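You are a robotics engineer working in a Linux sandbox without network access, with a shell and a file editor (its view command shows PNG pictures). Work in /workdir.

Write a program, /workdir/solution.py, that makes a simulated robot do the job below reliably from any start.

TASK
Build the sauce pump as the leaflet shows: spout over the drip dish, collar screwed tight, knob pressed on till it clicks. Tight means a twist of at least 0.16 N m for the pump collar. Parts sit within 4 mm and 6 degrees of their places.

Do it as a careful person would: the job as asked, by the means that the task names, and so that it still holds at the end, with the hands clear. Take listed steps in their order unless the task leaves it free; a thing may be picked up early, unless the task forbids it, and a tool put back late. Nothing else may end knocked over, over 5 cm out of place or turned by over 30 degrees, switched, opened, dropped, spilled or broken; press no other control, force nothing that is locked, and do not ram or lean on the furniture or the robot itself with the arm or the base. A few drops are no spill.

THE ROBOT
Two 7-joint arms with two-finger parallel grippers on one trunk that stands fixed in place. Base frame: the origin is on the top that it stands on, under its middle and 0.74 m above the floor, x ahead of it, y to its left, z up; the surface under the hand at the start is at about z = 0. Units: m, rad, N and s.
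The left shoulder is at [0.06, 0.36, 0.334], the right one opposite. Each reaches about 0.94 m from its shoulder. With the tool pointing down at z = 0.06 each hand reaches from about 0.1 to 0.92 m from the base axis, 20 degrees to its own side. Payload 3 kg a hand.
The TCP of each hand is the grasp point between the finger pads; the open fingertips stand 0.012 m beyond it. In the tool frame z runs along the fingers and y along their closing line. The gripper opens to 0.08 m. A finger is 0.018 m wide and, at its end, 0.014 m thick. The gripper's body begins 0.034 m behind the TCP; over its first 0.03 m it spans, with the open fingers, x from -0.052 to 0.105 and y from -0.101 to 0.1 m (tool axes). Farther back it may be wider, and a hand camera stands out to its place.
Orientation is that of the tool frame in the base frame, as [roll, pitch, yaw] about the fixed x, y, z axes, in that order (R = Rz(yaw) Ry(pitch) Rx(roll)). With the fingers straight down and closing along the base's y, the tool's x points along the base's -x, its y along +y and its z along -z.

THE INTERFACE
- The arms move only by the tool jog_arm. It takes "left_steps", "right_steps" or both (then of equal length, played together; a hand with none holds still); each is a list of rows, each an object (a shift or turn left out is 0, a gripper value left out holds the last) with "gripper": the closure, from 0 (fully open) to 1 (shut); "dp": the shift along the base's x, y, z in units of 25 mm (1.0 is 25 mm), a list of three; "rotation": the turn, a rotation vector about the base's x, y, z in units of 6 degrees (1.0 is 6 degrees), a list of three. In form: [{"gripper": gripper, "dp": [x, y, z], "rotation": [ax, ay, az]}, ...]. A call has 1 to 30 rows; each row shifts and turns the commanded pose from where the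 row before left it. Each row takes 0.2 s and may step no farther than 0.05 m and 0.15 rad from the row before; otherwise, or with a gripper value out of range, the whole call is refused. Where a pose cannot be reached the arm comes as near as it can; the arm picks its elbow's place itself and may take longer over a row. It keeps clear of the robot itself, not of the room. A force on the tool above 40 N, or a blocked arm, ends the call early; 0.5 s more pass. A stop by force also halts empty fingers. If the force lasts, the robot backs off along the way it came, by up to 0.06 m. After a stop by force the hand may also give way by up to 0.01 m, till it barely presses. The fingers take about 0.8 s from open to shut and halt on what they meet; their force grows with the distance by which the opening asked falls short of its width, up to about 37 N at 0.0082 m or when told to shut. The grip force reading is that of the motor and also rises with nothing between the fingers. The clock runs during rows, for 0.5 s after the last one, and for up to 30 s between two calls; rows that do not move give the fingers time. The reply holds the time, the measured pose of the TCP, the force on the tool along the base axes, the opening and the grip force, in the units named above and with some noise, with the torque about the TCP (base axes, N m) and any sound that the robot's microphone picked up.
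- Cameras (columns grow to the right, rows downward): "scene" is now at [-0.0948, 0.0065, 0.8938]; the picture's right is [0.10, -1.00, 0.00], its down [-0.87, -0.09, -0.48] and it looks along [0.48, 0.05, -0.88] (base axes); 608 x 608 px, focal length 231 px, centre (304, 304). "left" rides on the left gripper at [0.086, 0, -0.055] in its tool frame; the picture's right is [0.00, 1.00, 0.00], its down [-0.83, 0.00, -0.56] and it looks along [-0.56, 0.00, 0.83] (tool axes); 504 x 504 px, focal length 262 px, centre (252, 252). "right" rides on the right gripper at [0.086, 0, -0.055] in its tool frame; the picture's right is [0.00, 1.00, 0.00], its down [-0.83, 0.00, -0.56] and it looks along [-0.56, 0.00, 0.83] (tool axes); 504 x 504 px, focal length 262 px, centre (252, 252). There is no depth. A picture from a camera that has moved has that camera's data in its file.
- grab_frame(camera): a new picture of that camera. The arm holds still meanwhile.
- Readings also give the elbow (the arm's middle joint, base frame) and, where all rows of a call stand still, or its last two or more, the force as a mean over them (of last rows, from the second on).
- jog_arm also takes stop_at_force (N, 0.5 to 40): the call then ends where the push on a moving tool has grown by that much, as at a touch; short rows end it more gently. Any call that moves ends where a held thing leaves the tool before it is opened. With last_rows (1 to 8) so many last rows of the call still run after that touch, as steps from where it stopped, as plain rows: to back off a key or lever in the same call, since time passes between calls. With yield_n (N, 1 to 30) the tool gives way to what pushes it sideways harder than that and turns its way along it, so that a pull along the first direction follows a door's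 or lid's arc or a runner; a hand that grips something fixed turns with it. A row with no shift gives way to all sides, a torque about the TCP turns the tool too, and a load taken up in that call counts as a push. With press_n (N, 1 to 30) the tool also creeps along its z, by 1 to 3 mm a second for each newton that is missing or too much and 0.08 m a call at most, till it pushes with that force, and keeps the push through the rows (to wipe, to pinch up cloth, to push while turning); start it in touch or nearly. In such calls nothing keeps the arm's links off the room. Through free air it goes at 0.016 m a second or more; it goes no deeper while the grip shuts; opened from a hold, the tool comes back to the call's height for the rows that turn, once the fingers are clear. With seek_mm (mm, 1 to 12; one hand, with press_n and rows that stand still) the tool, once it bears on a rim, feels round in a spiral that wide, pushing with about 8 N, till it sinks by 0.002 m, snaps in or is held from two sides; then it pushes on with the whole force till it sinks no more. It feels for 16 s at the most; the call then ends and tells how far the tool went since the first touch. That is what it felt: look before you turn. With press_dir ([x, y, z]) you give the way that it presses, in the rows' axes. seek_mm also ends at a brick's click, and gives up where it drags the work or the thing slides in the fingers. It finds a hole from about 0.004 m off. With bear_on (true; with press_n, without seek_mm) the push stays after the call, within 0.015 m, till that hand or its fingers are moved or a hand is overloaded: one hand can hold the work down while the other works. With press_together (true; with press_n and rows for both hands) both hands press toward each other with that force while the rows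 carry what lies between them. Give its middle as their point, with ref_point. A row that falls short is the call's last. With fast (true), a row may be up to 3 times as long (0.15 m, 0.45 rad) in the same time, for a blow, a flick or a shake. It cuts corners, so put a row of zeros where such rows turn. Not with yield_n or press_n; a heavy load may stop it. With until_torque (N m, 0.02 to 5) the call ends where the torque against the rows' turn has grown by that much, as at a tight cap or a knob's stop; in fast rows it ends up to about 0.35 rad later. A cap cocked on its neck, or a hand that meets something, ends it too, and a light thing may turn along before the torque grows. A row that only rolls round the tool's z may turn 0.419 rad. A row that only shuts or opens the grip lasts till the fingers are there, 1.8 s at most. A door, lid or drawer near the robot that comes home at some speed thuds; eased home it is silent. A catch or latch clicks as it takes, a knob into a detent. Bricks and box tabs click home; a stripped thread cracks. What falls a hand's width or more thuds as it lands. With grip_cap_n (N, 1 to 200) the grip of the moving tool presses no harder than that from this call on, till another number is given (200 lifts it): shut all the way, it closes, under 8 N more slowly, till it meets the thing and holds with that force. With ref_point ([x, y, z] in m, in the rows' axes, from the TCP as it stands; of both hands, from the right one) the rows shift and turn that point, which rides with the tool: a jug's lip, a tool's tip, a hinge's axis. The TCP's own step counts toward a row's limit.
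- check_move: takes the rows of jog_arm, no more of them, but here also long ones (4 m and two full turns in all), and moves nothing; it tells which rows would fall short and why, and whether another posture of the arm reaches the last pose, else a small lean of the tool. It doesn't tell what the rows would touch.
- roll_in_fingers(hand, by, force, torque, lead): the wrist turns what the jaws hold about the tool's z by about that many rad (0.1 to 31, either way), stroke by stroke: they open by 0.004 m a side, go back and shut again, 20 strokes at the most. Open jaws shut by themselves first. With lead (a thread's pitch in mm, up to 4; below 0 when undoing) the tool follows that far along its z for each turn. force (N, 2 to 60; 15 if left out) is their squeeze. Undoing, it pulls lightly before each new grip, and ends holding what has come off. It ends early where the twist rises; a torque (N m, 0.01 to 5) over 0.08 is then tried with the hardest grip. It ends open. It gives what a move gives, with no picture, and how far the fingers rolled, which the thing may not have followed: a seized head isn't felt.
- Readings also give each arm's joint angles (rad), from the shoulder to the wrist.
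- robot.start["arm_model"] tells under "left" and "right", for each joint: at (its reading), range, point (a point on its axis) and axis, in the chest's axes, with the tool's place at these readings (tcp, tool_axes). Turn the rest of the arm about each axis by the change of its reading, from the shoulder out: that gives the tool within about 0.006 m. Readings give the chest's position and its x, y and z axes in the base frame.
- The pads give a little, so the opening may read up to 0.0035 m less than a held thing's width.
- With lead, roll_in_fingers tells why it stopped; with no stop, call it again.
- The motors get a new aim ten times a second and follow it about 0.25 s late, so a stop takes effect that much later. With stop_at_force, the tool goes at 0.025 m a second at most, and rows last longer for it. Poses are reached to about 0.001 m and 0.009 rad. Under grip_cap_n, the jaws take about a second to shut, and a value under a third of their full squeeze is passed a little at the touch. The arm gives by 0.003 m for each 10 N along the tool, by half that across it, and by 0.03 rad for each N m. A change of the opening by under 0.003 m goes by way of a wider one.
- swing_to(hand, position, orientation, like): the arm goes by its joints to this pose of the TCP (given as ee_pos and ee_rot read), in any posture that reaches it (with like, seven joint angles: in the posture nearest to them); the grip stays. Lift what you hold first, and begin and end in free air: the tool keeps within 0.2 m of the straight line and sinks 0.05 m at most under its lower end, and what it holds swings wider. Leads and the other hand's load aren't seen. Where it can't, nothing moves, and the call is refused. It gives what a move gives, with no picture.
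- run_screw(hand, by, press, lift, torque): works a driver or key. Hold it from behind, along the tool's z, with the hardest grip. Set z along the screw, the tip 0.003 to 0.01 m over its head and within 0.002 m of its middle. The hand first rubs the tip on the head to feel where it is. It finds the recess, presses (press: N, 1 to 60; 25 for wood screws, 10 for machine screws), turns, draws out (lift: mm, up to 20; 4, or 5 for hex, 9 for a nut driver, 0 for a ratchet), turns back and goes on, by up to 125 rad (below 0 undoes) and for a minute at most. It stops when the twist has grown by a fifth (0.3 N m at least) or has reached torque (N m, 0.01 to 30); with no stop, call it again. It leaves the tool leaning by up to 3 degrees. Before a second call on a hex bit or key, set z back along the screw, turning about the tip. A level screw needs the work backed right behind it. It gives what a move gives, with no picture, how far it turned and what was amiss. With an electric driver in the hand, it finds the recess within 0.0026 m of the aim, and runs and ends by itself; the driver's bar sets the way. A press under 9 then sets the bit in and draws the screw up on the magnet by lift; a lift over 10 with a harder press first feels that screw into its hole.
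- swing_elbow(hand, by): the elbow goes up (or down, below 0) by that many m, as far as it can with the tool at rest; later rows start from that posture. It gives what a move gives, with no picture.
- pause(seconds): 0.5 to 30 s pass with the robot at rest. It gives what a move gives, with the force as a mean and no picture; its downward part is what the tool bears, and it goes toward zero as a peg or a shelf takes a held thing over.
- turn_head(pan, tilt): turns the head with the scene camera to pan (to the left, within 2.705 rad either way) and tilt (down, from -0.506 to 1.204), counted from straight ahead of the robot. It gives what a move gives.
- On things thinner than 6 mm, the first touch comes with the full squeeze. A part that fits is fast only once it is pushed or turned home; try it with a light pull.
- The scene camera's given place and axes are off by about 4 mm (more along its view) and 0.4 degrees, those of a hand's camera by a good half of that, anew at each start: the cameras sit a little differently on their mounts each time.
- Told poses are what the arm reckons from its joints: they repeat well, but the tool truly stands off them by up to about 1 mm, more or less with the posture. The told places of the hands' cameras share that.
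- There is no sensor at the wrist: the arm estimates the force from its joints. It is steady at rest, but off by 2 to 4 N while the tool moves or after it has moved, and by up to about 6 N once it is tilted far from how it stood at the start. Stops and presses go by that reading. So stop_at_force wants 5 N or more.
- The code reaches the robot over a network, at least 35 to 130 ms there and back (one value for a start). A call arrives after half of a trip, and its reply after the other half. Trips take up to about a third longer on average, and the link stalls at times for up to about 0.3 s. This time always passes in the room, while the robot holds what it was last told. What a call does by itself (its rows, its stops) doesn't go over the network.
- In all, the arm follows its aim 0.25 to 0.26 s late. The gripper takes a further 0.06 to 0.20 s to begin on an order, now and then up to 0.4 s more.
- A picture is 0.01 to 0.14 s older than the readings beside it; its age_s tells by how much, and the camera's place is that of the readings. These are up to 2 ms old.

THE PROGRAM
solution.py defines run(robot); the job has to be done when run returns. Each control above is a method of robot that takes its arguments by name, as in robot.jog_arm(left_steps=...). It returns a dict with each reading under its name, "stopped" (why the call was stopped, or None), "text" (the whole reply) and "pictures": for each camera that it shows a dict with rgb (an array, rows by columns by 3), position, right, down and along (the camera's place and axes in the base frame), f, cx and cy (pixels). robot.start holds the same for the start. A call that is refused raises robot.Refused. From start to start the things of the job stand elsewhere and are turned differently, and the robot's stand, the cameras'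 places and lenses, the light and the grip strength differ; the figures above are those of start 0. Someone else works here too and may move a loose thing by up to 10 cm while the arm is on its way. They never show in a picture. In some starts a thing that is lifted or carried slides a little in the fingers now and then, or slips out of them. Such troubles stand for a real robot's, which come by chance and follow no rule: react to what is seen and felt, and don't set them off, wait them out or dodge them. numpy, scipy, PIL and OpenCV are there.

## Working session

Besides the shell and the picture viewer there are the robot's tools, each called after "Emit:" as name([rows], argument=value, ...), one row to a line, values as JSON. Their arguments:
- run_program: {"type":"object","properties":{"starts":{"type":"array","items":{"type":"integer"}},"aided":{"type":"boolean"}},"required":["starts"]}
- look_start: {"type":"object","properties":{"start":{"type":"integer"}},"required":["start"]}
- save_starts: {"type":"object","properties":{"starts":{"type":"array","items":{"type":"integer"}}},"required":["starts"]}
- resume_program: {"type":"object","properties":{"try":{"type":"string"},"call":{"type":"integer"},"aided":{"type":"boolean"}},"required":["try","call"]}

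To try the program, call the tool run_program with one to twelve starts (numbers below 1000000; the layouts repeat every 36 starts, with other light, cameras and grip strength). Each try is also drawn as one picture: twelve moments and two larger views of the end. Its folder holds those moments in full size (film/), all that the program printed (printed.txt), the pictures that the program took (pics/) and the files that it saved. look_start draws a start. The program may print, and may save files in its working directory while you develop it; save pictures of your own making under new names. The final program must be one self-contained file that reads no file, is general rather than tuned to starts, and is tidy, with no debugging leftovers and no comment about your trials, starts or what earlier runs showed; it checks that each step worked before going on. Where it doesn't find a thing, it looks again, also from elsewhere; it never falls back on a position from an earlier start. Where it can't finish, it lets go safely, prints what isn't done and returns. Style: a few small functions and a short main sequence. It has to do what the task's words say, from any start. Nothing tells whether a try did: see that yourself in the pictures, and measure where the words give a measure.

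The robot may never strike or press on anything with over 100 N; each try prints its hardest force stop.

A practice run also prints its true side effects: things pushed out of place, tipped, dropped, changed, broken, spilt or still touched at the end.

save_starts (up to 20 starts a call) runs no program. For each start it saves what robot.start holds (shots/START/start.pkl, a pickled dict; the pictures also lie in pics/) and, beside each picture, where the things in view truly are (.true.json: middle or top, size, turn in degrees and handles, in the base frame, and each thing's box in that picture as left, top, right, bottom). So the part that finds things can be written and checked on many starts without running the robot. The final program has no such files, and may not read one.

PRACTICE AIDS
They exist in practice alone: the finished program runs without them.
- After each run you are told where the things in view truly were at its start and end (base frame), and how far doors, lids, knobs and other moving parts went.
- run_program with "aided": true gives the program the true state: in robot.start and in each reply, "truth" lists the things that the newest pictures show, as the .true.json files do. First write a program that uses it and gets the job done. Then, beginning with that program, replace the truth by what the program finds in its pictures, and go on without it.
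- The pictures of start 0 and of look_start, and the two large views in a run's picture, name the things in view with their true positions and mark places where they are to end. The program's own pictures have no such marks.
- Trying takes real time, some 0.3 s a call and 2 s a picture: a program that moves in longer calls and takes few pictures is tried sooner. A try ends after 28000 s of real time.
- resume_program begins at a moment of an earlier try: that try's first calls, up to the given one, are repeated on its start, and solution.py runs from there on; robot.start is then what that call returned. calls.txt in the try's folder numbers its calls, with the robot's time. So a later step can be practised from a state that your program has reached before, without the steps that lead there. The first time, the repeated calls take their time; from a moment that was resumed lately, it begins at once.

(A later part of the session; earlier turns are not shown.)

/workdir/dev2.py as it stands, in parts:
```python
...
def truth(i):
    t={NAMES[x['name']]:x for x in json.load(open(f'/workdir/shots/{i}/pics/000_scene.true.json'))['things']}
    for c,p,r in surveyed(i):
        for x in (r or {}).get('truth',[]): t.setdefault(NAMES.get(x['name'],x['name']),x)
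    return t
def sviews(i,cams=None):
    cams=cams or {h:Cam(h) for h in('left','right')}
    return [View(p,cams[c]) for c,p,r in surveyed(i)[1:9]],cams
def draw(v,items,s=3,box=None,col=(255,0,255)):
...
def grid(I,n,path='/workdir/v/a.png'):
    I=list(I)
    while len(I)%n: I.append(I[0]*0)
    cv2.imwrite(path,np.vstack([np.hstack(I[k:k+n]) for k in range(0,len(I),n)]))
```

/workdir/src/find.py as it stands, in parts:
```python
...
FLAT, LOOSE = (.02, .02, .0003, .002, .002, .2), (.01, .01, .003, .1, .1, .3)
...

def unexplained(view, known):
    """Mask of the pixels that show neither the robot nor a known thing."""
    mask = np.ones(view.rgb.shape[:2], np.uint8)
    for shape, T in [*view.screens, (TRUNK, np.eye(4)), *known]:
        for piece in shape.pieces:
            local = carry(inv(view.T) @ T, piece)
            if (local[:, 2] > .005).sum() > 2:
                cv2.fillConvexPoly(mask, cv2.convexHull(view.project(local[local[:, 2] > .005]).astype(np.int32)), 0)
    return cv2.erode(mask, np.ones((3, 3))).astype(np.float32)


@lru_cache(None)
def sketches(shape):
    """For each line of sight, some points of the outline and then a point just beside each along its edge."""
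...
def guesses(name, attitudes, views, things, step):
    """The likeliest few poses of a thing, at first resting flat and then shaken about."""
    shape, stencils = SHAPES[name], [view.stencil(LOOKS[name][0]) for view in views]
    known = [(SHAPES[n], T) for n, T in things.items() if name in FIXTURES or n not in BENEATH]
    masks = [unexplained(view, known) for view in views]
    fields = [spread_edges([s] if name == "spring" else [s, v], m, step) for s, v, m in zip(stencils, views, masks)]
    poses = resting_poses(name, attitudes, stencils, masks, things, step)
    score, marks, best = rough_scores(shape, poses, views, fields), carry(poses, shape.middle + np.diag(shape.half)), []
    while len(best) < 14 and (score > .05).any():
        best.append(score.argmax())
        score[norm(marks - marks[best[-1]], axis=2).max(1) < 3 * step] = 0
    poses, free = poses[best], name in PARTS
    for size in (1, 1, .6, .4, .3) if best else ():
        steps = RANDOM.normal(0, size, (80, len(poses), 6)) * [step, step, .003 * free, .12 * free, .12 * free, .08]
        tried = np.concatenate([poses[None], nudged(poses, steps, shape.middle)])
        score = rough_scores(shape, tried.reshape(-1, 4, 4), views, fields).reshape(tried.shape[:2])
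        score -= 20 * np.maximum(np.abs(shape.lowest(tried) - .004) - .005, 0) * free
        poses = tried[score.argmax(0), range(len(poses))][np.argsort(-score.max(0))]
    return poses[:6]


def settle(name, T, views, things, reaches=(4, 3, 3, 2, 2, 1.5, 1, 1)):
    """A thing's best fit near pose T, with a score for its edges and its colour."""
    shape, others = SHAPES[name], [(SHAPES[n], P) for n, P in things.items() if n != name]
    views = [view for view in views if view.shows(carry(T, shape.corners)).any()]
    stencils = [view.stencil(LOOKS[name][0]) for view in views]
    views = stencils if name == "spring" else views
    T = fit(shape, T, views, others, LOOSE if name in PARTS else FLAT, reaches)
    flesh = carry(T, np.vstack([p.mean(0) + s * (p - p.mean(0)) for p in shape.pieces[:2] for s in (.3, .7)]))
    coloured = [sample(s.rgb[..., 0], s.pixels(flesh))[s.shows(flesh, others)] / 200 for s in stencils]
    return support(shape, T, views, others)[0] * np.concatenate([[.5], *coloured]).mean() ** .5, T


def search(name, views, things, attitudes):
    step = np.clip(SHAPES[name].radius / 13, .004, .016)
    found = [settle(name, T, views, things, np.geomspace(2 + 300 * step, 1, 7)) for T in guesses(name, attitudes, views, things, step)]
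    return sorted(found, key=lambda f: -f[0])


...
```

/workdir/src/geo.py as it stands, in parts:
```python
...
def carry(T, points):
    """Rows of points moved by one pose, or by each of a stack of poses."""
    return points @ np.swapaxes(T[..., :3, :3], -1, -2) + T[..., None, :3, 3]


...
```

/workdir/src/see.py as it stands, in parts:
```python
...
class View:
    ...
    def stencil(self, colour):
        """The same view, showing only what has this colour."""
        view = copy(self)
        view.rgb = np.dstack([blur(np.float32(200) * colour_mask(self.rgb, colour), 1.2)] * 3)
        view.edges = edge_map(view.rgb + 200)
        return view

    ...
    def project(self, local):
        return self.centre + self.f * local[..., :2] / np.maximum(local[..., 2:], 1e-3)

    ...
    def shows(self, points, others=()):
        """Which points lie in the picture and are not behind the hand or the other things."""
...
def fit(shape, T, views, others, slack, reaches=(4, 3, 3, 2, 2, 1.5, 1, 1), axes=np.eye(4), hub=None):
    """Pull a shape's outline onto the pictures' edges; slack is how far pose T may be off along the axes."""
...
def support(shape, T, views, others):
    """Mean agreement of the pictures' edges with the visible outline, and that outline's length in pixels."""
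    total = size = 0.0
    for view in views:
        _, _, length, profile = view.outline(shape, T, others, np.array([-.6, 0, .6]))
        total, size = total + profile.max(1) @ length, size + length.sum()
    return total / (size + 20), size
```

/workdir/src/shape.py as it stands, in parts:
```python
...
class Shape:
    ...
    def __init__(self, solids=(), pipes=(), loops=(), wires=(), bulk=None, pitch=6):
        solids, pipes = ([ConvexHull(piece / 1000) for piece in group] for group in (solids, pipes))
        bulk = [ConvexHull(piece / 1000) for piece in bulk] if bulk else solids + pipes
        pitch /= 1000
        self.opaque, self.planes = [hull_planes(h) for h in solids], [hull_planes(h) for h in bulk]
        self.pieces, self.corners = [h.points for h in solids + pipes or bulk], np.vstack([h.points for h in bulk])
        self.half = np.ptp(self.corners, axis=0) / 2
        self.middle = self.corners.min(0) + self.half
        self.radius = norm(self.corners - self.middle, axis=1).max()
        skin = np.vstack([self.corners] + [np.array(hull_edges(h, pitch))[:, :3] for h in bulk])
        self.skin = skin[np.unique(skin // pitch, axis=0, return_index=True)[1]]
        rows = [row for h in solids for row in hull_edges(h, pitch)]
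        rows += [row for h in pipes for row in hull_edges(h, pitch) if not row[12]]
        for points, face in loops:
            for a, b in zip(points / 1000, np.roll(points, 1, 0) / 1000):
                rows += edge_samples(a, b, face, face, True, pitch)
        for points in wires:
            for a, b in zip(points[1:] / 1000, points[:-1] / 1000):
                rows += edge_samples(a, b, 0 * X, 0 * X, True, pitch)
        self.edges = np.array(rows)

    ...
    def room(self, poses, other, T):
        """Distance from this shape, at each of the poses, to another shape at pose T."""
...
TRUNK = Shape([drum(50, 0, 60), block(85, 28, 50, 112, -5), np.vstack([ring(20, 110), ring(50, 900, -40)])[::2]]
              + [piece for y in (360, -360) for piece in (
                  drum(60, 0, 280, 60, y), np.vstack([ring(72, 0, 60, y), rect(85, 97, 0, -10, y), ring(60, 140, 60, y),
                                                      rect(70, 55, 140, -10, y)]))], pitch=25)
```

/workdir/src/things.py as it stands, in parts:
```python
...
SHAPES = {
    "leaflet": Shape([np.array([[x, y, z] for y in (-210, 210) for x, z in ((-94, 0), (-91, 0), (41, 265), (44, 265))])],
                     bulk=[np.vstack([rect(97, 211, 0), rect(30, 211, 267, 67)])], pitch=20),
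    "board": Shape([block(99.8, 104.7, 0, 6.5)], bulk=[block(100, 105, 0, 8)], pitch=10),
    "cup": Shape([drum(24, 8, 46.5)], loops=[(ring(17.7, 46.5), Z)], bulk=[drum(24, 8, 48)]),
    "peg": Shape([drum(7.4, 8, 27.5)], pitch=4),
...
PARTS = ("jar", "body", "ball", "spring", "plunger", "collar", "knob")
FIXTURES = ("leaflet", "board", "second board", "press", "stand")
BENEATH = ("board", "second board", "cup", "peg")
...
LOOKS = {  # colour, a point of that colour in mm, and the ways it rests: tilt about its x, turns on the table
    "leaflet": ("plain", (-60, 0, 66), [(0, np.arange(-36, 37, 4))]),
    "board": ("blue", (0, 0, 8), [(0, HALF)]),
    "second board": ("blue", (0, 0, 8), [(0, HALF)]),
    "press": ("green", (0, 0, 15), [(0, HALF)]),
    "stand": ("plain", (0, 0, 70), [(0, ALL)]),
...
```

```bash
cd /workdir && cat src/arm.py src/bench.py src/plan.py
```

```text
# ---------------------------------------------------------------- arms

REST = np.array([0, -.3, 0, 2.2, 0, 1.2, 0])
SWEEP = np.array([.6, .6, .5, .5, .3, .35, .2])
BOUNDS = np.array([[-.35, -.66, 0], [.66, .72, 1.2]])


class Arm:
    """One arm: its kinematics, its rough form as balls, and its present state."""

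    def __init__(self, hand, start):
        model, chest = start["arm_model"][hand], np.array(start["chest position"])
        self.hand, self.zero, self.load, self.mount = hand, np.array(model["at"]), None, np.eye(4)
        self.low, self.high = np.array(model["range"]).T
        self.axes, self.points = unit(np.array(model["axis"])), np.array(model["point"]) + chest
        self.tool = frame(model["tcp"] + chest, model["tool_axes"])
        self.twists = np.zeros((7, 4, 4))
        self.twists[:, :3, :3] = np.cross(np.eye(3), self.axes[:, None])
        self.twists[:, :3, 3] = np.cross(self.points, self.axes)
        (shoulder, _, upper, elbow, wrist, _, flange), axes = self.points, self.axes
        fore = axes[4] * ((elbow - wrist) @ axes[4])
        balls = [(0, shoulder + s * axes[1], .075) for s in (-.06, .06)]
        balls += [(2, shoulder + s * (upper - shoulder), .07) for s in (.35, .6, .85)]
        balls += [(3, elbow + s * axes[3], .068) for s in (-.05, .05)]
        balls += [(4, wrist + s * fore, .062) for s in (.8, .6, .4)]
        balls += [(4, wrist + a * fore + s * axes[5], r) for a, r in ((.22, .055), (0, .062)) for s in (-.065, .065)]
        balls += [(5, flange - s * self.tool[:3, 2], .055) for s in (.09, .14)]
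        self.ball_links, self.ball_points, self.radii = map(np.array, zip(*balls))
        self.note(start)

    def note(self, reply):
        read = lambda key: np.array(reply[f"{self.hand}_{key}"])
        self.q, self.opening = read("joint angles"), float(read("grip_width"))
        self.force, self.torque = read("ft_force"), read("ft_torque")
        self.T = shift(read("ee_pos")) @ turn(Rotation.from_euler("xyz", read("ee_rot")).as_rotvec())

    def shape(self):
        return gripper(2 * round(500 * self.opening))

    def links(self, q):
        a = (q - self.zero)[..., None, None]
        steps = np.eye(4) + np.sin(a) * self.twists + (1 - np.cos(a)) * (self.twists @ self.twists)
        return np.stack(list(accumulate(np.moveaxis(steps, -3, 0), np.matmul)), -3)

    def form(self, q):
        """Tool poses and ball centres in these postures."""
        links = self.links(q)
        own = links[..., self.ball_links, :3, :]
        return links[..., -1, :, :] @ self.tool, (own[..., :3] * self.ball_points[:, None]).sum(-1) + own[..., 3]

    def strain(self, q):
        """How awkward postures are, joint by joint."""
        limits = np.exp((self.low - q) / .2) + np.exp((q - self.high) / .2)
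        return 2 * limits + np.array([.1, .05, .1, 0, .1, .03, .02]) * (q - REST) ** 2

    def solve(self, goals, q, easing=0, rounds=8):
        """Postures that reach the goals, found from postures q, and which of them do reach."""
        for i in range(easing + rounds):
            links = self.links(q)
            tool = links[:, -1] @ self.tool
            axes = (links[..., :3, :3] * self.axes[:, None]).sum(-1)
            points = (links[..., :3, :3] * self.points[:, None]).sum(-1) + links[..., :3, 3]
            J = np.concatenate([np.cross(axes, tool[:, None, :3, 3] - points), .3 * axes], -1)
            miss = gap(tool, goals) * [1, 1, 1, .3, .3, .3]
            ease = np.clip((self.strain(q - .01) - self.strain(q + .01)) * 8, -.3, .3) * (i < easing)
            left = miss - (J * ease[..., None]).sum(1)
            step = ease + (J @ np.linalg.solve(J.transpose(0, 2, 1) @ J + 2e-4 * np.eye(6), left[..., None]))[..., 0]
            q = np.clip(q + step / np.maximum(1, 2 * np.abs(step).max(1, keepdims=True)), self.low + .05, self.high - .05)
        return q, norm(miss, axis=1) < 5e-4


def tool_room(hand, load, tools, obstacles):
    """Free room round a hand, and the load in it, at each tool pose."""
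    room = np.full(tools.shape[:-2], np.inf)
    for shape, poses in [(hand, tools)] + ([(load[0], tools @ load[1])] if load else []):
        room = np.min([room, shape.lowest(poses)] + [shape.room(poses, *thing) for thing in obstacles], 0)
    return room


def arm_room(arm, q, hand, load, other, other_q, obstacles):
    """Free room round the arm, and between its hand and the robot, in each posture."""
    tools, centres = arm.form(q)
    other_tool, other_centres = other.form(other_q)
    rooms = [np.minimum(centres - BOUNDS[0], BOUNDS[1] - centres).min(-1) - arm.radii]
    rooms += [shape.distance(carry(inv(T), centres), .12) - arm.radii
              for shape, T in [*obstacles, (other.shape(), other_tool)]]
    rooms += [TRUNK.distance(centres[..., 5:, :], .12) - arm.radii[5:] - .005]
    rooms += [(norm(centres[..., None, :] - other_centres, axis=-1) - other.radii).min(-1) - arm.radii - .015]
    rooms += [(norm(centres[..., -6:, None, :] - centres[..., None, :3, :], axis=-1) - arm.radii[:3]).min(-1) - .06]
    near = np.concatenate([centres[..., :7, :], np.broadcast_to(other_centres, centres.shape)], -2)
    for shape, poses in [(hand, tools)] + ([(load[0], tools @ load[1])] if load else []):
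        corners = carry(poses, shape.corners)[..., :2]
        rooms += [np.minimum(corners - BOUNDS[0, :2], BOUNDS[1, :2] - corners).min(-1)]
        rooms += [shape.distance(carry(inv(poses), near), .12) - np.r_[arm.radii[:7], other.radii + .015]]
        rooms += [shape.room(poses, other.shape(), other_tool)[..., None] - .02]
        rooms += [shape.room(poses, TRUNK, np.eye(4))[..., None]]
    return np.concatenate(rooms, -1).min(-1)


# ---------------------------------------------------------------- moving

PARK = np.array([0, -.6, 0, 1.9, 0, 1.6, 0])
SEEDS = REST + np.array([[0, 0, 0, 0, 0, 0, -1.8], [0, 0, 0, 0, 0, 0, .8], [-1.2, -.5, 1.2, .4, 0, 0, -1],
                         [1.2, -.5, -1.2, .4, 0, 0, -1], [-.6, .6, .3, .3, 1.6, 0, 0], [.6, .6, -.3, .3, -1.6, 0, 0]])


class Bench:
    """The robot, and what it knows of the things on the table."""

    def __init__(self, robot):
        self.robot, self.things = robot, {}
        self.arms = [Arm(hand, robot.start) for hand in ("left", "right")]

    def call(self, control, **arguments):
        reply = getattr(self.robot, control)(**arguments)
        for arm in self.arms:
            arm.note(reply)
        return reply

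    def other(self, arm):
        return self.arms[arm is self.arms[0]]

    def obstacles(self, *but):
        return [(SHAPES[name], T) for name, T in self.things.items() if name not in but]

    def room(self, arm, q):
        """Free room round the arm as it is now, in each of these postures."""
        hand, obstacles, other = arm.shape(), self.obstacles(), self.other(arm)
        return np.minimum(tool_room(hand, arm.load, arm.form(q)[0], obstacles),
                          arm_room(arm, q, hand, arm.load, other, other.q, obstacles))

    def postures(self, arm, paths, hand, load=None):
        """For each path of tool poses: the easiest free postures along it, and their cost."""
        seeds = np.tile(SEEDS, (len(paths), 1))
        paths = np.repeat(paths, len(SEEDS), 0)
        way = paths[:, 0, :2, 3] - .2 * paths[:, 0, :2, 2] - arm.points[0, :2]
        seeds[:, 0] += np.arctan2(way[:, 1], way[:, 0]) * arm.axes[0, 2]
        q, ok = arm.solve(paths[:, 0], seeds, easing=22)
        track, cost = np.repeat(q[:, None], paths.shape[1], 1), np.full(len(q), np.inf)
        for i in range(1, paths.shape[1]):
            track[ok, i], reached = arm.solve(paths[ok, i], track[ok, i - 1])
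            ok[ok] = reached & (np.abs(track[ok, i] - track[ok, i - 1]).max(1) < .7)
        room = arm_room(arm, track[ok], hand, load, self.other(arm), PARK, self.obstacles()).min(1)
        cost[ok] = np.where(room > .003, arm.strain(track[ok]).sum(2).max(1) + .01 / (room + .002), np.inf)
        best = cost.reshape(-1, len(SEEDS)).argmin(1) + np.arange(0, len(q), len(SEEDS))
        return track[best], cost[best]

    def open_way(self, arm, a, b):
        """Is the way between two postures free, and one that swing_to takes as it is?"""
        length = norm((b - a) * SWEEP)
        s = np.linspace(0, 1, 3 + int(length / .012))
        q = a + s[:, None] * (b - a)
        for part in (np.r_[0:len(s) - 1:5, -1], slice(None)):
            room = self.room(arm, q[part])
            need = np.minimum(room[0] + .05 * length * s[part], room[-1] + .05 * length * (1 - s[part]))
            if (room < np.minimum(.022, need) - .002).any():
                return False
        return True

    def route(self, arm, goal):
        """Postures that lead round everything from the present one to the goal."""
        ends = np.array([arm.q, goal])
        if self.open_way(arm, *ends):
            return ends
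        raised = shift(Z * np.array([[[.05]], [[.12]], [[.22]], [[.35]]])) @ arm.form(ends)[0]
        raised, _ = arm.solve(raised.reshape(-1, 4, 4), np.tile(ends, (4, 1)), rounds=12)
        for spread in (.2, .5, .9):
            blends = RANDOM.dirichlet([.6] * 5, 90) @ np.vstack([raised[-4:], PARK]) + RANDOM.normal(0, spread, (90, 7))
            nodes = np.vstack([raised, PARK, np.clip(blends, arm.low + .1, arm.high - .1)])
            nodes = np.vstack([ends, nodes[self.room(arm, nodes) > .012]])
            cost, free = .4 + norm((nodes[:, None] - nodes) * SWEEP, axis=2), set()
            for _ in range(120):
                far, before = dijkstra(cost, indices=1, return_predecessors=True)
                if np.isinf(far[0]):
                    break
                way = [0]
                while way[-1] != 1:
                    way.append(before[way[-1]])
                for a, b in set(zip(way, way[1:])) - free:
                    if not self.open_way(arm, nodes[a], nodes[b]):
                        cost[a, b] = cost[b, a] = 0
                        break
                    free.add((a, b))
                else:
                    return nodes[way]
        raise Trouble(f"no free way for the {arm.hand} arm")

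    def swing(self, arm, a, b, T=None):
        """Go from posture a to posture b, in halves where the tool would stray from the straight line."""
        path = arm.form(np.linspace(a, b, 9))[0]
        at = path[:, :3, 3]
        if norm(at - np.linspace(at[0], at[-1], 9), axis=1).max() > .13 or at[:, 2].min() < at[[0, -1], 2].min() - .03:
            self.swing(arm, a, (a + b) / 2)
            return self.swing(arm, (a + b) / 2, b, T)
        T = path[-1] if T is None else T
        try:
            reply = self.call("swing_to", hand=arm.hand, position=T[:3, 3].tolist(), like=b.tolist(),
                              orientation=Rotation.from_matrix(T[:3, :3]).as_euler("xyz").tolist())
        except self.robot.Refused as refusal:
            raise Trouble(f"the {arm.hand} arm's move was refused: {refusal}")
        if reply["stopped"]:
            raise Trouble(f"the {arm.hand} arm was stopped: {reply['stopped']}")

    def travel(self, arm, goal):
        if np.abs(goal - arm.q).max() > .01:
            way = self.route(arm, goal)
            for a, b in zip(way, way[1:]):
                self.swing(arm, a, b)

    def jog(self, arm, rows, **options):
        return self.call("jog_arm", **{arm.hand + "_steps": rows}, **options)

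    def glide(self, arm, T, pace=.02, **options):
        """Move the tool straight to pose T; tells whether something stopped it."""
        step = gap(arm.T, T)
        n = min(30, 1 + int(max(norm(step[:3]) / pace, norm(step[3:]) / .1)))
        row = {"dp": (step[:3] / n / .025).tolist(), "rotation": (np.degrees(step[3:]) / n / 6).tolist()}
        return self.jog(arm, [row] * n, **options)["stopped"]

    def grip(self, arm, opening, force=200):
        self.jog(arm, [{"gripper": float(np.clip(1 - opening / .08, 0, 1))}], grip_cap_n=force)


# ---------------------------------------------------------------- choosing a grasp

ROUND = np.arange(0, 360, 15)
GRIPS = {  # grip point and width in mm, turns of the closing line about the part's axis, cost
    "jar": [((0, 0, 104), 58, (0, 180), 0)] + [((x, 0, 105), 3, (90, 270), 2) for x in (-58, 58)],
    "body": [((0, 0, 130), 35, ROUND, 0)],
    "ball": [((0, 0, 8), 16, ROUND, 0)],
    "spring": [((0, 0, 65), 26, ROUND, 0)],
    "plunger": [((0, 0, 82), 11, ROUND, 0), ((0, 0, 72), 11, ROUND, .3)],
    "collar": [((0, 0, 11), 46, ROUND, 0)],
    "knob": [((0, 0, 20), 38, ROUND, 0)],
}


def backed(tools, distances, way=None):
    """Each tool pose drawn back by the distances, along its own axis or along a way in base axes."""
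    steps = np.array(distances)[:, None]
    return tools[:, None] @ shift(-Z * steps) if way is None else shift(way * steps) @ tools[:, None]


def grasps(bench, name, tilts):
    """Tool poses that grip the part and leave the open hand free: pose, opening in mm, width, cost."""
    P, found = bench.things[name], []
    for point, width, turns, cost in GRIPS[name]:
        level = np.degrees(np.arctan2(P[2, 1], P[2, 0])) if len(turns) > 2 else 0
        phi, theta = (a.ravel() for a in np.meshgrid(np.add(turns, level), tilts))
        tools = P @ shift(np.divide(point, 1000)) @ spin(Z, phi) @ spin(Y, theta) @ DOWN @ shift(-.0025 * Z)
        costs = cost + (theta / 45) ** 2 * .5 + (theta < 0) * .1 + 1 + tools[:, 2, 2] + 2 * np.abs(tools[:, 2, 1])
        left = tools[:, 2, 2] < -.3
        for extra, rise in ((e, r) for e in (18, 10) for r in (0, .002, .004, .006, .008, .01)):
            tried, hand = shift(Z * rise) @ tools, gripper(min(80, width + extra))
            free = left.copy()
            for distances, need in (([0], .0015), ([.008, .02, .035, .05, .07], .003)):
                room = tool_room(hand, None, backed(tried[free], distances), bench.obstacles())
                free[free] = room.min(1) > need
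            found += [(T, width + extra, width, c + 40 * rise + 4 / extra) for T, c in zip(tried[free], costs[free])]
            left &= ~free
    return sorted(found, key=lambda grasp: grasp[-1])
```

```bash
cd /workdir; echo ------; cat dev2.py; echo ------; cat ev1.py; echo ------; cat evall.sh; echo ------; cat show.py; echo -----; cat e5a.py; echo -----; cat e5.py
```

```text
------
import pickle,json,glob,time,sys,os
for f in os.environ.get('SRC','geo shape things see find arm bench plan').split(): exec(compile(open(f'/workdir/src/{f}.py').read(),f+'.py','exec'))
np.set_printoptions(precision=4,suppress=True,linewidth=160)
class Fake:
    class Refused(Exception): pass
    def __init__(s,i): s.start=pickle.load(open(f'/workdir/shots/{i}/start.pkl','rb'))
class Cam:
    def __init__(s,hand): s.hand=hand; s.mount=np.eye(4); s.opening=.08
NAMES={'pump stand':'stand','sauce jar':'jar','pump body':'body','valve ball':'ball','pump spring':'spring','pump plunger':'plunger','pump collar':'collar','pump knob':'knob','pump leaflet':'leaflet','pump parts board':'parts board','pump jar board':'jar board','press base':'press'}
def surveyed(i): return pickle.load(open(glob.glob(f'/workdir/runs/00[6-9]_start{i}/survey.pkl')[0],'rb'))
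def truth(i):
    t={NAMES[x['name']]:x for x in json.load(open(f'/workdir/shots/{i}/pics/000_scene.true.json'))['things']}
    for c,p,r in surveyed(i):
        for x in (r or {}).get('truth',[]): t.setdefault(NAMES.get(x['name'],x['name']),x)
    return t
def sviews(i,cams=None):
    cams=cams or {h:Cam(h) for h in('left','right')}
    return [View(p,cams[c]) for c,p,r in surveyed(i)[1:9]],cams
def draw(v,items,s=3,box=None,col=(255,0,255)):
    im=cv2.resize(v.rgb[...,::-1].astype(np.uint8),None,fx=s,fy=s,interpolation=cv2.INTER_CUBIC)
    for sh,T in items:
        p,n,l,_=v.outline(sh,T,[o for o in items if o[0] is not sh],np.zeros(1))
        for (x,y),(a,b) in zip(v.pixels(p)*s-.5,n):
            cv2.line(im,(int((x-2*b)*16),int((y+2*a)*16)),(int((x+2*b)*16),int((y-2*a)*16)),col,1,cv2.LINE_AA,4)
    if box is not None:
        c,w=box; c=v.pixels(np.array(c)[None])[0]*s
        im=cv2.getRectSubPix(im,(w,w),tuple(map(float,c)))
    return im[::-1,::-1].copy()
def grid(I,n,path='/workdir/v/a.png'):
    I=list(I)
    while len(I)%n: I.append(I[0]*0)
    cv2.imwrite(path,np.vstack([np.hstack(I[k:k+n]) for k in range(0,len(I),n)]))
------
import os; os.environ['OMP_NUM_THREADS']=os.environ['OPENBLAS_NUM_THREADS']='1'
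exec(open('dev2.py').read()); cv2.setNumThreads(1)
def err(n,T,t):
    c=spot(T,SHAPES[n].middle if n!='body' else np.array([.021,0,.07])); return norm(c-t['centre'])*1000
for i in map(int,sys.argv[1:]):
    V,cams=sviews(i); t=truth(i); W={}; FF={}; out=[]; t0=time.time()
    for n in LOOKS:
        t1=time.time()
        F=search(n,V,W,[(spin(X,a),b) for a,b in LOOKS[n][2]])
        if not F: out.append(f'{n}:NONE'); continue
        W[n]=F[0][1]; FF[n]=F
        if n=='stand': calibrate(list(cams.values()),V,W)
        e=err(n,W[n],t[n]) if n in t else -1
        if 'board' in n: e=min(norm(W[n][:2,3]-t[m]['centre'][:2]) for m in('jar board','parts board') if m in t)*1000
        if n in('cup','peg'): e=abs(norm(W[n][:2,3]-t['jar board' if n=='cup' else 'parts board']['centre'][:2])*1000-50)
        other=[s for s,T in F if norm(spot(T,SHAPES[n].middle)-spot(W[n],SHAPES[n].middle))>.02]
        out.append(f"{n[:2]+n[-1]} {F[0][0]:.2f}/{max(other+[0]):.2f} {e:.0f}{'!!' if e>4 else ''}"+(f" {time.time()-t1:.1f}s" if len(sys.argv)<4 else ''))
    print(i,round(time.time()-t0),' '.join(out).replace('0.','.'),flush=True)
    pickle.dump((W,{h:c.mount for h,c in cams.items()}),open(f"fits/{i}.pkl","wb")); pickle.dump(FF,open(f"fits/c{i}.pkl","wb"))
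------
(python3 ev1.py $(seq 0 2 35) > ev_a.txt 2>&1 &) ; python3 ev1.py $(seq 1 2 35) > ev_b.txt 2>&1; while pgrep -f ev1.py >/dev/null; do sleep 2; done
cat ev_a.txt ev_b.txt | sort -n | python3 -c "
import sys,re,collections,numpy as np
D=collections.defaultdict(list);T=[]
for l in sys.stdin:
    if not l[0].isdigit(): print(l);continue
    T.append(int(l.split()[1]))
    bad=' '.join(m.group(0) for m in re.finditer(r'\w+ -?\.\d+/\.\d+ -?\d+!!|\w+:NONE',l))
    if bad: print(l.split()[0],bad)
    for m in re.finditer(r'(\w+) (\.\d+)/(\.\d+) (-?\d+)(!!)?',l):
        if not m.group(5): D[m.group(1)].append((float(m.group(2)),float(m.group(3)),int(m.group(4))))
for k,v in D.items(): v=np.array(v); print(k,'true',np.sort(v[:,0])[:4],np.median(v[:,0]),'false',np.sort(v[:,1])[-4:],'margin',np.sort(v[:,0]-v[:,1])[:3].round(2),'err',v[:,2].mean().round(1))
print(np.mean(T))"
------
exec(open('dev2.py').read())
I=[]
for a in sys.argv[1:]:
    i,n,*k=a.split(':'); i=int(i); k=int(k[0]) if k else 0
    W,M=pickle.load(open(f'fits/{i}.pkl','rb')); V,cams=sviews(i); s,T=pickle.load(open(f'fits/c{i}.pkl','rb'))[n][k]
    for h in M: cams[h].mount=M[h]
    oth=[(SHAPES[m],P) for m,P in W.items() if m!=n]; c=spot(T,SHAPES[n].middle)
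    vs=sorted([v for v in V if v.shows(c[None],oth)[0]],key=lambda v:norm(v.T[:3,3]-c)); print(a,round(s,2),c.round(3),len(vs))
    z=min(3,.08/SHAPES[n].radius)
    for v in (vs+vs+[V[0]]*2)[:2]: I.append(draw(v,[(SHAPES[n],T)],z,(c,150)))
    I.append(draw((vs+V)[0].stencil(LOOKS[n][0]),[],z,(c,150)).astype(np.uint8))
grid(I,9)
-----

import pickle,time
np.set_printoptions(precision=4,suppress=True,linewidth=200)
W7={'stand': ([0.3423, 0.0868, 0.0], -178.0), 'jar': ([0.4088, 0.3866, 0.008], -1.7), 'body': ([0.3319, 0.2406, 0.008], 179.9), 'ball': ([0.3991, -0.0322, 0.0], -36.0), 'spring': ([0.411, -0.1265, 0.008], -93.2), 'plunger': ([0.1816, -0.2728, 0.0], -124.0), 'collar': ([0.1373, -0.2056, 0.0], 76.0), 'knob': ([0.3702, -0.2043, 0.008], 31.0), 'jar board': ([0.3319, 0.2905, 0.0], -0.1), 'parts board': ([0.3518, -0.1948, 0.0], -4.5), 'leaflet': ([0.5928, 0.1154, 0.0], -2.9), 'press': ([0.4334, -0.4904, 0.0], 0.0)}
LOG=[]
def shot(b,arm,tag,names=()):
    r=b.robot.grab_frame(camera=arm.hand); LOG.append((tag,arm.hand,r['pictures'][arm.hand],r.get('truth'),arm.T.copy(),arm.opening))
    pickle.dump(LOG,open('log.pkl','wb'))
    tr={t['name'].split()[-1]:t for t in r.get('truth',[])}
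    for n in names:
        if n in tr: print('   ',tag,n,tr[n]['centre'],tr[n]['yaw'],tr[n]['tilt'],tr[n]['foot_top_z'])
    return tr
def say(tag,arm,extra=''): print(tag,arm.hand,arm.T[:3,3],'F',arm.force,'M',arm.torque,'w',arm.opening,extra)
def choose(b,name,hover,seat,turns):
    S=b.things['stand']; P=b.things[name]; G=grasps(b,name,[-45,-30,-15,0,15,30,40,50]); T=np.array([g[0] for g in G]); c=np.array([g[-1] for g in G])
    opts=[]
    for a in b.arms:
        q,cost=b.postures(a,backed(T,[0,.035,.07]),gripper(60)); opts+=[(cost[k]+c[k],a,k,q[k]) for k in np.flatnonzero(np.isfinite(cost))]
    best=None; del b.things[name]
    for cost,a,k,q in sorted(opts,key=lambda o:o[0])[:30]:
        load=(SHAPES[name],inv(T[k])@P)
        tools=S@shift(Z*seat)@spin(Z,np.array(turns))@inv(load[1])
        path=backed(tools,[hover-seat,(hover-seat)/2,0],Z)
        ok=tool_room(gripper(min(80,G[k][2]+8)),None,path,b.obstacles()).min(1)>.001
        if not ok.any(): continue
        q2,c2=b.postures(a,path[ok],gripper(60)); j=c2.argmin(); tot=cost+c2[j]
        if best is None or tot<best[0]: best=(tot,a,G[k],q,path[ok][j],q2[j],load)
    b.things[name]=P
    return best
def pick(b,name,hover,seat,turns,lift=.06,force=200):
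    tot,a,g,q,path,q2,load=choose(b,name,hover,seat,turns); print(name,a.hand,round(tot,2),g[0][:3,2],g[1])
    b.travel(b.other(a),PARK); b.grip(a,g[1]/1000); b.travel(a,q[-1]); shot(b,a,name+' pre',[name])
    st=b.glide(a,g[0],stop_at_force=12); say('at grasp',a,st)
    b.grip(a,0,force); say('shut',a); shot(b,a,name+' shut',[name])
    del b.things[name]; a.load=load
    b.glide(a,shift(Z*lift)@a.T); say('lifted',a)
    b.travel(a,q2[0]); say('hover',a,gap(a.T,path[0])); shot(b,a,name+' hover',[name]); print('    want',spot(a.T@load[1],SHAPES[name].middle))
    return a,g,path
def lower(b,a,T,f=8):
    st=b.glide(a,T,stop_at_force=f); say('down',a,st); print('    part z',(a.T@a.load[1])[2,3])
def free(b,a,name,width,z=None):
    P=a.T@a.load[1]; b.grip(a,min(.08,width/1000+.01)); a.load=None; say('open',a,a.hand)
    b.glide(a,a.T@shift(-.07*Z)); tr=shot(b,a,name+' done',[name,'stand','body','jar'] if name=='body' else [name])
    if name in tr: P[2,3]=tr[name]['foot_top_z'][0]
    b.things[name]=P if z is None else b.things['stand']@shift(Z*z)
def begin(robot,done={}):
    if 'arm_model' not in robot.start: robot.start.update(pickle.loads(MODEL))
    b=Bench(robot); b.things={n:shift(p)@spin(Z,y) for n,(p,y) in W7.items()}
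    for n,z in done.items(): b.things[n]=b.things['stand']@shift(Z*z)
    return b
-----
def extra(r): return [l[:200] for l in r['text'].split('\n') if not l.startswith(('left','right','chest','head','t:'))]
def run(robot):
    b=begin(robot,dict(jar=.015,body=.027,ball=.03,spring=.035,plunger=.11,collar=.154))
    L,a=b.arms
    b.grip(a,.06); b.glide(a,shift(.08*Z)@a.T)
    a,g,path=pick(b,'knob',.23,.2015,ROUND)
    lower(b,a,path[-1],5); shot(b,a,'down',['knob','plunger'])
    for i in range(14):
        r=b.jog(a,[dict(dp=[0,0,-.06])]); say('push',a,extra(r))
        if abs(a.force[2])>30 or any('click' in l for l in extra(r)): break
    shot(b,a,'pressed',['knob','plunger']); print(r.keys())
    for i in range(6):
        r=b.jog(a,[dict(dp=[0,0,.08])]); say('pull',a,extra(r))
    shot(b,a,'pulled',['knob','plunger'])
```

View /workdir/start0/pics/000_scene.png

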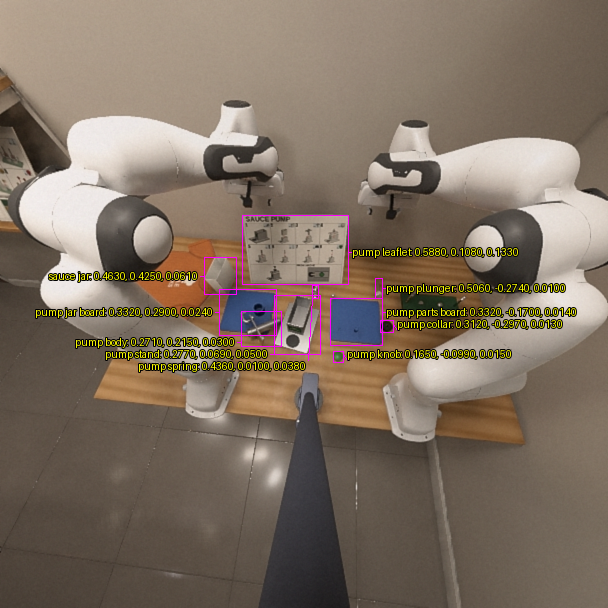

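```bash
cd /workdir && rm -f v/a.png && cat > t1.py <<'E'
exec(open('dev2.py').read())
I=[]
for i in (0,13):
    W,M=pickle.load(open(f'fits/{i}.pkl','rb')); V,cams=sviews(i)
    for h in M: cams[h].mount=M[h]
    for k in (0,2,3,4,6,7)[:6]:
        I.append(draw(V[k],[(SHAPES[n],T) for n,T in W.items()],1))
grid(I,4)
E
python3 t1.py
```

```text
(no output)
```

View /workdir/v/a.png

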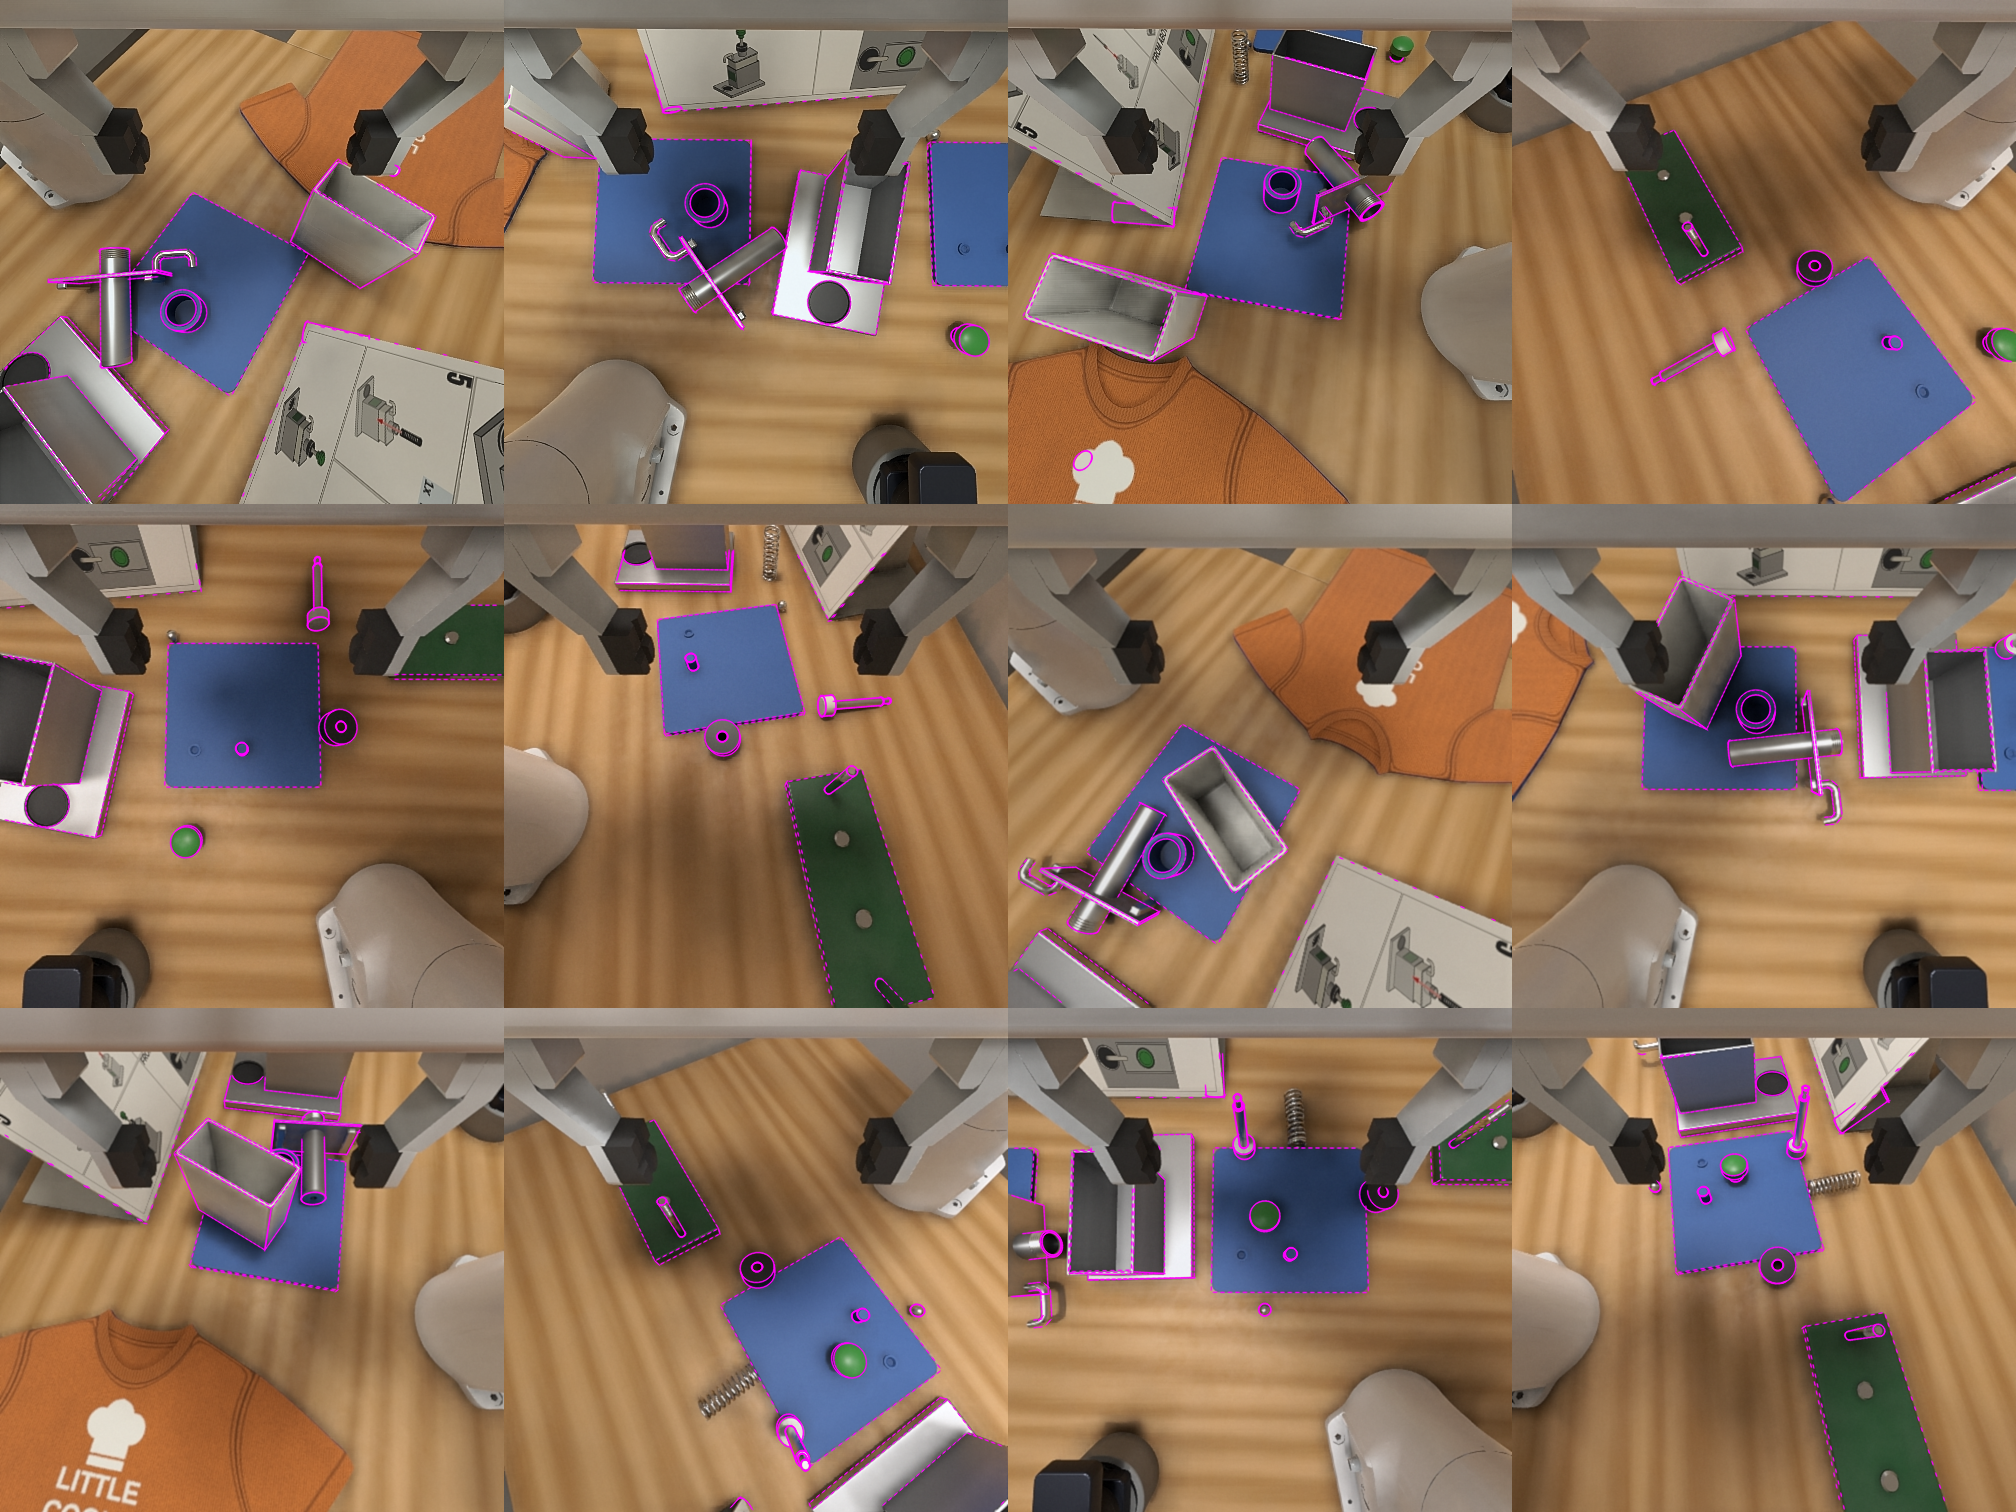

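```bash
cd /workdir && python3 - <<'E'
import re
s=open('src/shape.py').read()
s=s.replace("""        self.pieces, self.corners = [h.points for h in solids + pipes or bulk], np.vstack([h.points for h in bulk])
""","""        self.pieces, self.corners = [h.points for h in {*solids, *pipes, *bulk}], np.vstack([h.points for h in bulk])
""")
open('src/shape.py','w').write(s)
s=open('src/find.py').read()
a=s.index('def unexplained'); b=s.index('@lru_cache(None)\ndef sketches')
s=s[:a]+'''def covered(view, items, margin=0):
    """Mask of the pixels that these shapes cover, grown by a margin."""
    mask = np.zeros(view.rgb.shape[:2], np.uint8)
    for shape, T in items:
        for piece in shape.pieces:
            local = carry(inv(view.T) @ T, piece)
            if (local[:, 2] > .005).sum() > 2:
                cv2.fillConvexPoly(mask, cv2.convexHull(view.project(local[local[:, 2] > .005]).astype(np.int32)), 1)
    return cv2.dilate(mask, np.ones((2 * margin + 1,) * 2)) > 0


def unexplained(view, name, things):
    """Mask of the pixels that show neither the robot nor another thing that is known."""
    known = [(SHAPES[n], T) for n, T in things.items() if n != name and (name in FIXTURES or n not in BENEATH)]
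    return ~covered(view, [*view.screens, (TRUNK, np.eye(4)), *known], 1)


'''+s[b:]
s=s.replace("""    known = [(SHAPES[n], T) for n, T in things.items() if name in FIXTURES or n not in BENEATH]
    masks = [unexplained(view, known) for view in views]
""","""    masks = [np.float32(unexplained(view, name, things)) for view in views]
""")
a=s.index('def settle'); b=s.index('def search')
s=s[:a]+'''def contrast(name, T, stencils, things):
    """How much of the thing's colour there is inside its outline, and how little just outside."""
    inside, outside = [[100]], [[0] * 20]
    for view in stencils:
        free, (own, rim, halo) = unexplained(view, name, things), (covered(view, [(SHAPES[name], T)], m) for m in (0, 2, 6))
        inside.append(view.rgb[own & free, 0])
        outside.append(view.rgb[halo & ~rim & free, 0])
    return (np.concatenate(inside).mean() / 200) ** .5 * (1 - np.concatenate(outside).mean() / 300)


def settle(name, T, views, things, reaches=(4, 3, 3, 2, 2, 1.5, 1, 1)):
    """A thing's best fit near pose T, with a score for its edges, its colour and its being clear of the rest."""
    shape, others = SHAPES[name], [(SHAPES[n], P) for n, P in things.items() if n != name]
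    views = [view for view in views if view.shows(carry(T, shape.corners)).any()]
    stencils = [view.stencil(LOOKS[name][0]) for view in views]
    views = stencils if name == "spring" else views
    T = fit(shape, T, views, others, LOOSE if name in PARTS else FLAT, reaches)
    clash = name in PARTS and any(shape.room(T[None], SHAPES[n], P) < -.005 for n, P in things.items() if n not in (name, *BENEATH))
    return support(shape, T, views, others)[0] * contrast(name, T, stencils, things) * (.4 if clash else 1), T


'''+s[b:]
open('src/find.py','w').write(s)
E
sed -i 's/return total \/ (size + 20), size/return total \/ (size + 30), size/' src/see.py
timeout 570 python3 ev1.py 0 13 21 & timeout 570 python3 ev1.py 1 2 3; wait
```

```text
1 24 let .94/.14 1 bod .72/.00 2 sed .53/.00 2 prs .74/.00 2 std .69/.42 2 jar .74/.21 2 cup .30/.00 1 boy .51/.44 3 knb .71/.00 3 cor .76/.16 3 plr .60/.00 2 spg .50/.00 3 bal .21/.14 1 peg .19/.08 1
0 24 let .76/.35 2 bod .65/.00 1 sed .59/.00 2 prs .69/.00 -1 std .57/.33 1 jar .76/.30 1 cup .31/.08 1 boy .59/.50 2 knb .76/.00 1 cor .74/.14 1 plr .49/.00 2 spg .48/.00 1 bal .20/.20 -1 peg .22/.10 0
2 24 let .75/.33 3 bod .68/.00 1 sed .60/.00 1 prs .63/.00 2 std .80/.44 2 jar .74/.00 1 cup .29/.11 0 boy .54/.44 1 knb .75/.00 1 cor .82/.00 0 plr .59/.00 1 spg .49/.00 1 bal .20/.13 -1 peg .21/.09 0
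13 24 let .81/.23 2 bod .66/.00 0 sed .42/.20 1 prs .68/.00 1 std .74/.00 1 jar .76/.23 2 cup .37/.00 0 boy .54/.45 3 knb .73/.00 1 cor .73/.24 1 plr .51/.00 1 spg .29/.24 757!! bal .25/.25 4 peg .20/.11 0
3 27 let .63/.13 4 bod .52/.00 4 sed .50/.00 0 prs .44/.00 2 std .63/.00 2 jar .71/.23 1 cup .32/.12 0 boy .51/.42 0 knb .72/.00 1 cor .75/.17 1 plr .53/.00 0 spg .50/.00 1 bal .29/.20 3 peg .19/.09 0
21 26 let .78/.13 2 bod .53/.00 2 sed .39/.00 2 prs .53/.00 2 std .50/.28 2 jar .73/.06 2 cup .33/.12 0 boy .54/.46 1 knb .76/.00 2 cor .74/.18 2 plr .59/.00 1 spg .28/.21 1120!! bal .28/.26 983!! peg .21/.10 0
```

```bash
cd /workdir && rm -f v/a.png && cat > t2.py <<'E'
exec(open('dev2.py').read())
I=[]
for a in sys.argv[1:]:
    i,n=a.split(':'); i=int(i)
    W,M=pickle.load(open(f'fits/{i}.pkl','rb')); V,cams=sviews(i); t=truth(i)
    for h in M: cams[h].mount=M[h]
    c=np.array(t[n]['centre']); print(a,t[n]['centre'],t[n]['yaw'],t[n]['tilt'])
    oth=[(SHAPES[m],P) for m,P in W.items() if m!=n]
    vs=sorted([v for v in V if v.shows(c[None],oth)[0]],key=lambda v:norm(v.T[:3,3]-c))
    z=3 if n=='spring' else 5
    for v in (vs+vs+vs)[:3]:
        I.append(draw(v,[],z,(c,240))); I.append(draw(v.stencil(LOOKS[n][0]),[],z,(c,240)).astype(np.uint8))
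grid(I,6)
E
python3 t2.py 13:spring 21:spring 13:ball 21:ball 1:ball
```

```text
13:spring [0.47, -0.228, 0.012] 94.0 90
21:spring [0.413, -0.425, 0.012] -180.0 90
13:ball [0.21, -0.186, 0.008] -160.0 0
21:ball [0.219, -0.392, 0.008] -147.0 0
1:ball [0.458, -0.064, 0.008] -149.0 0
```

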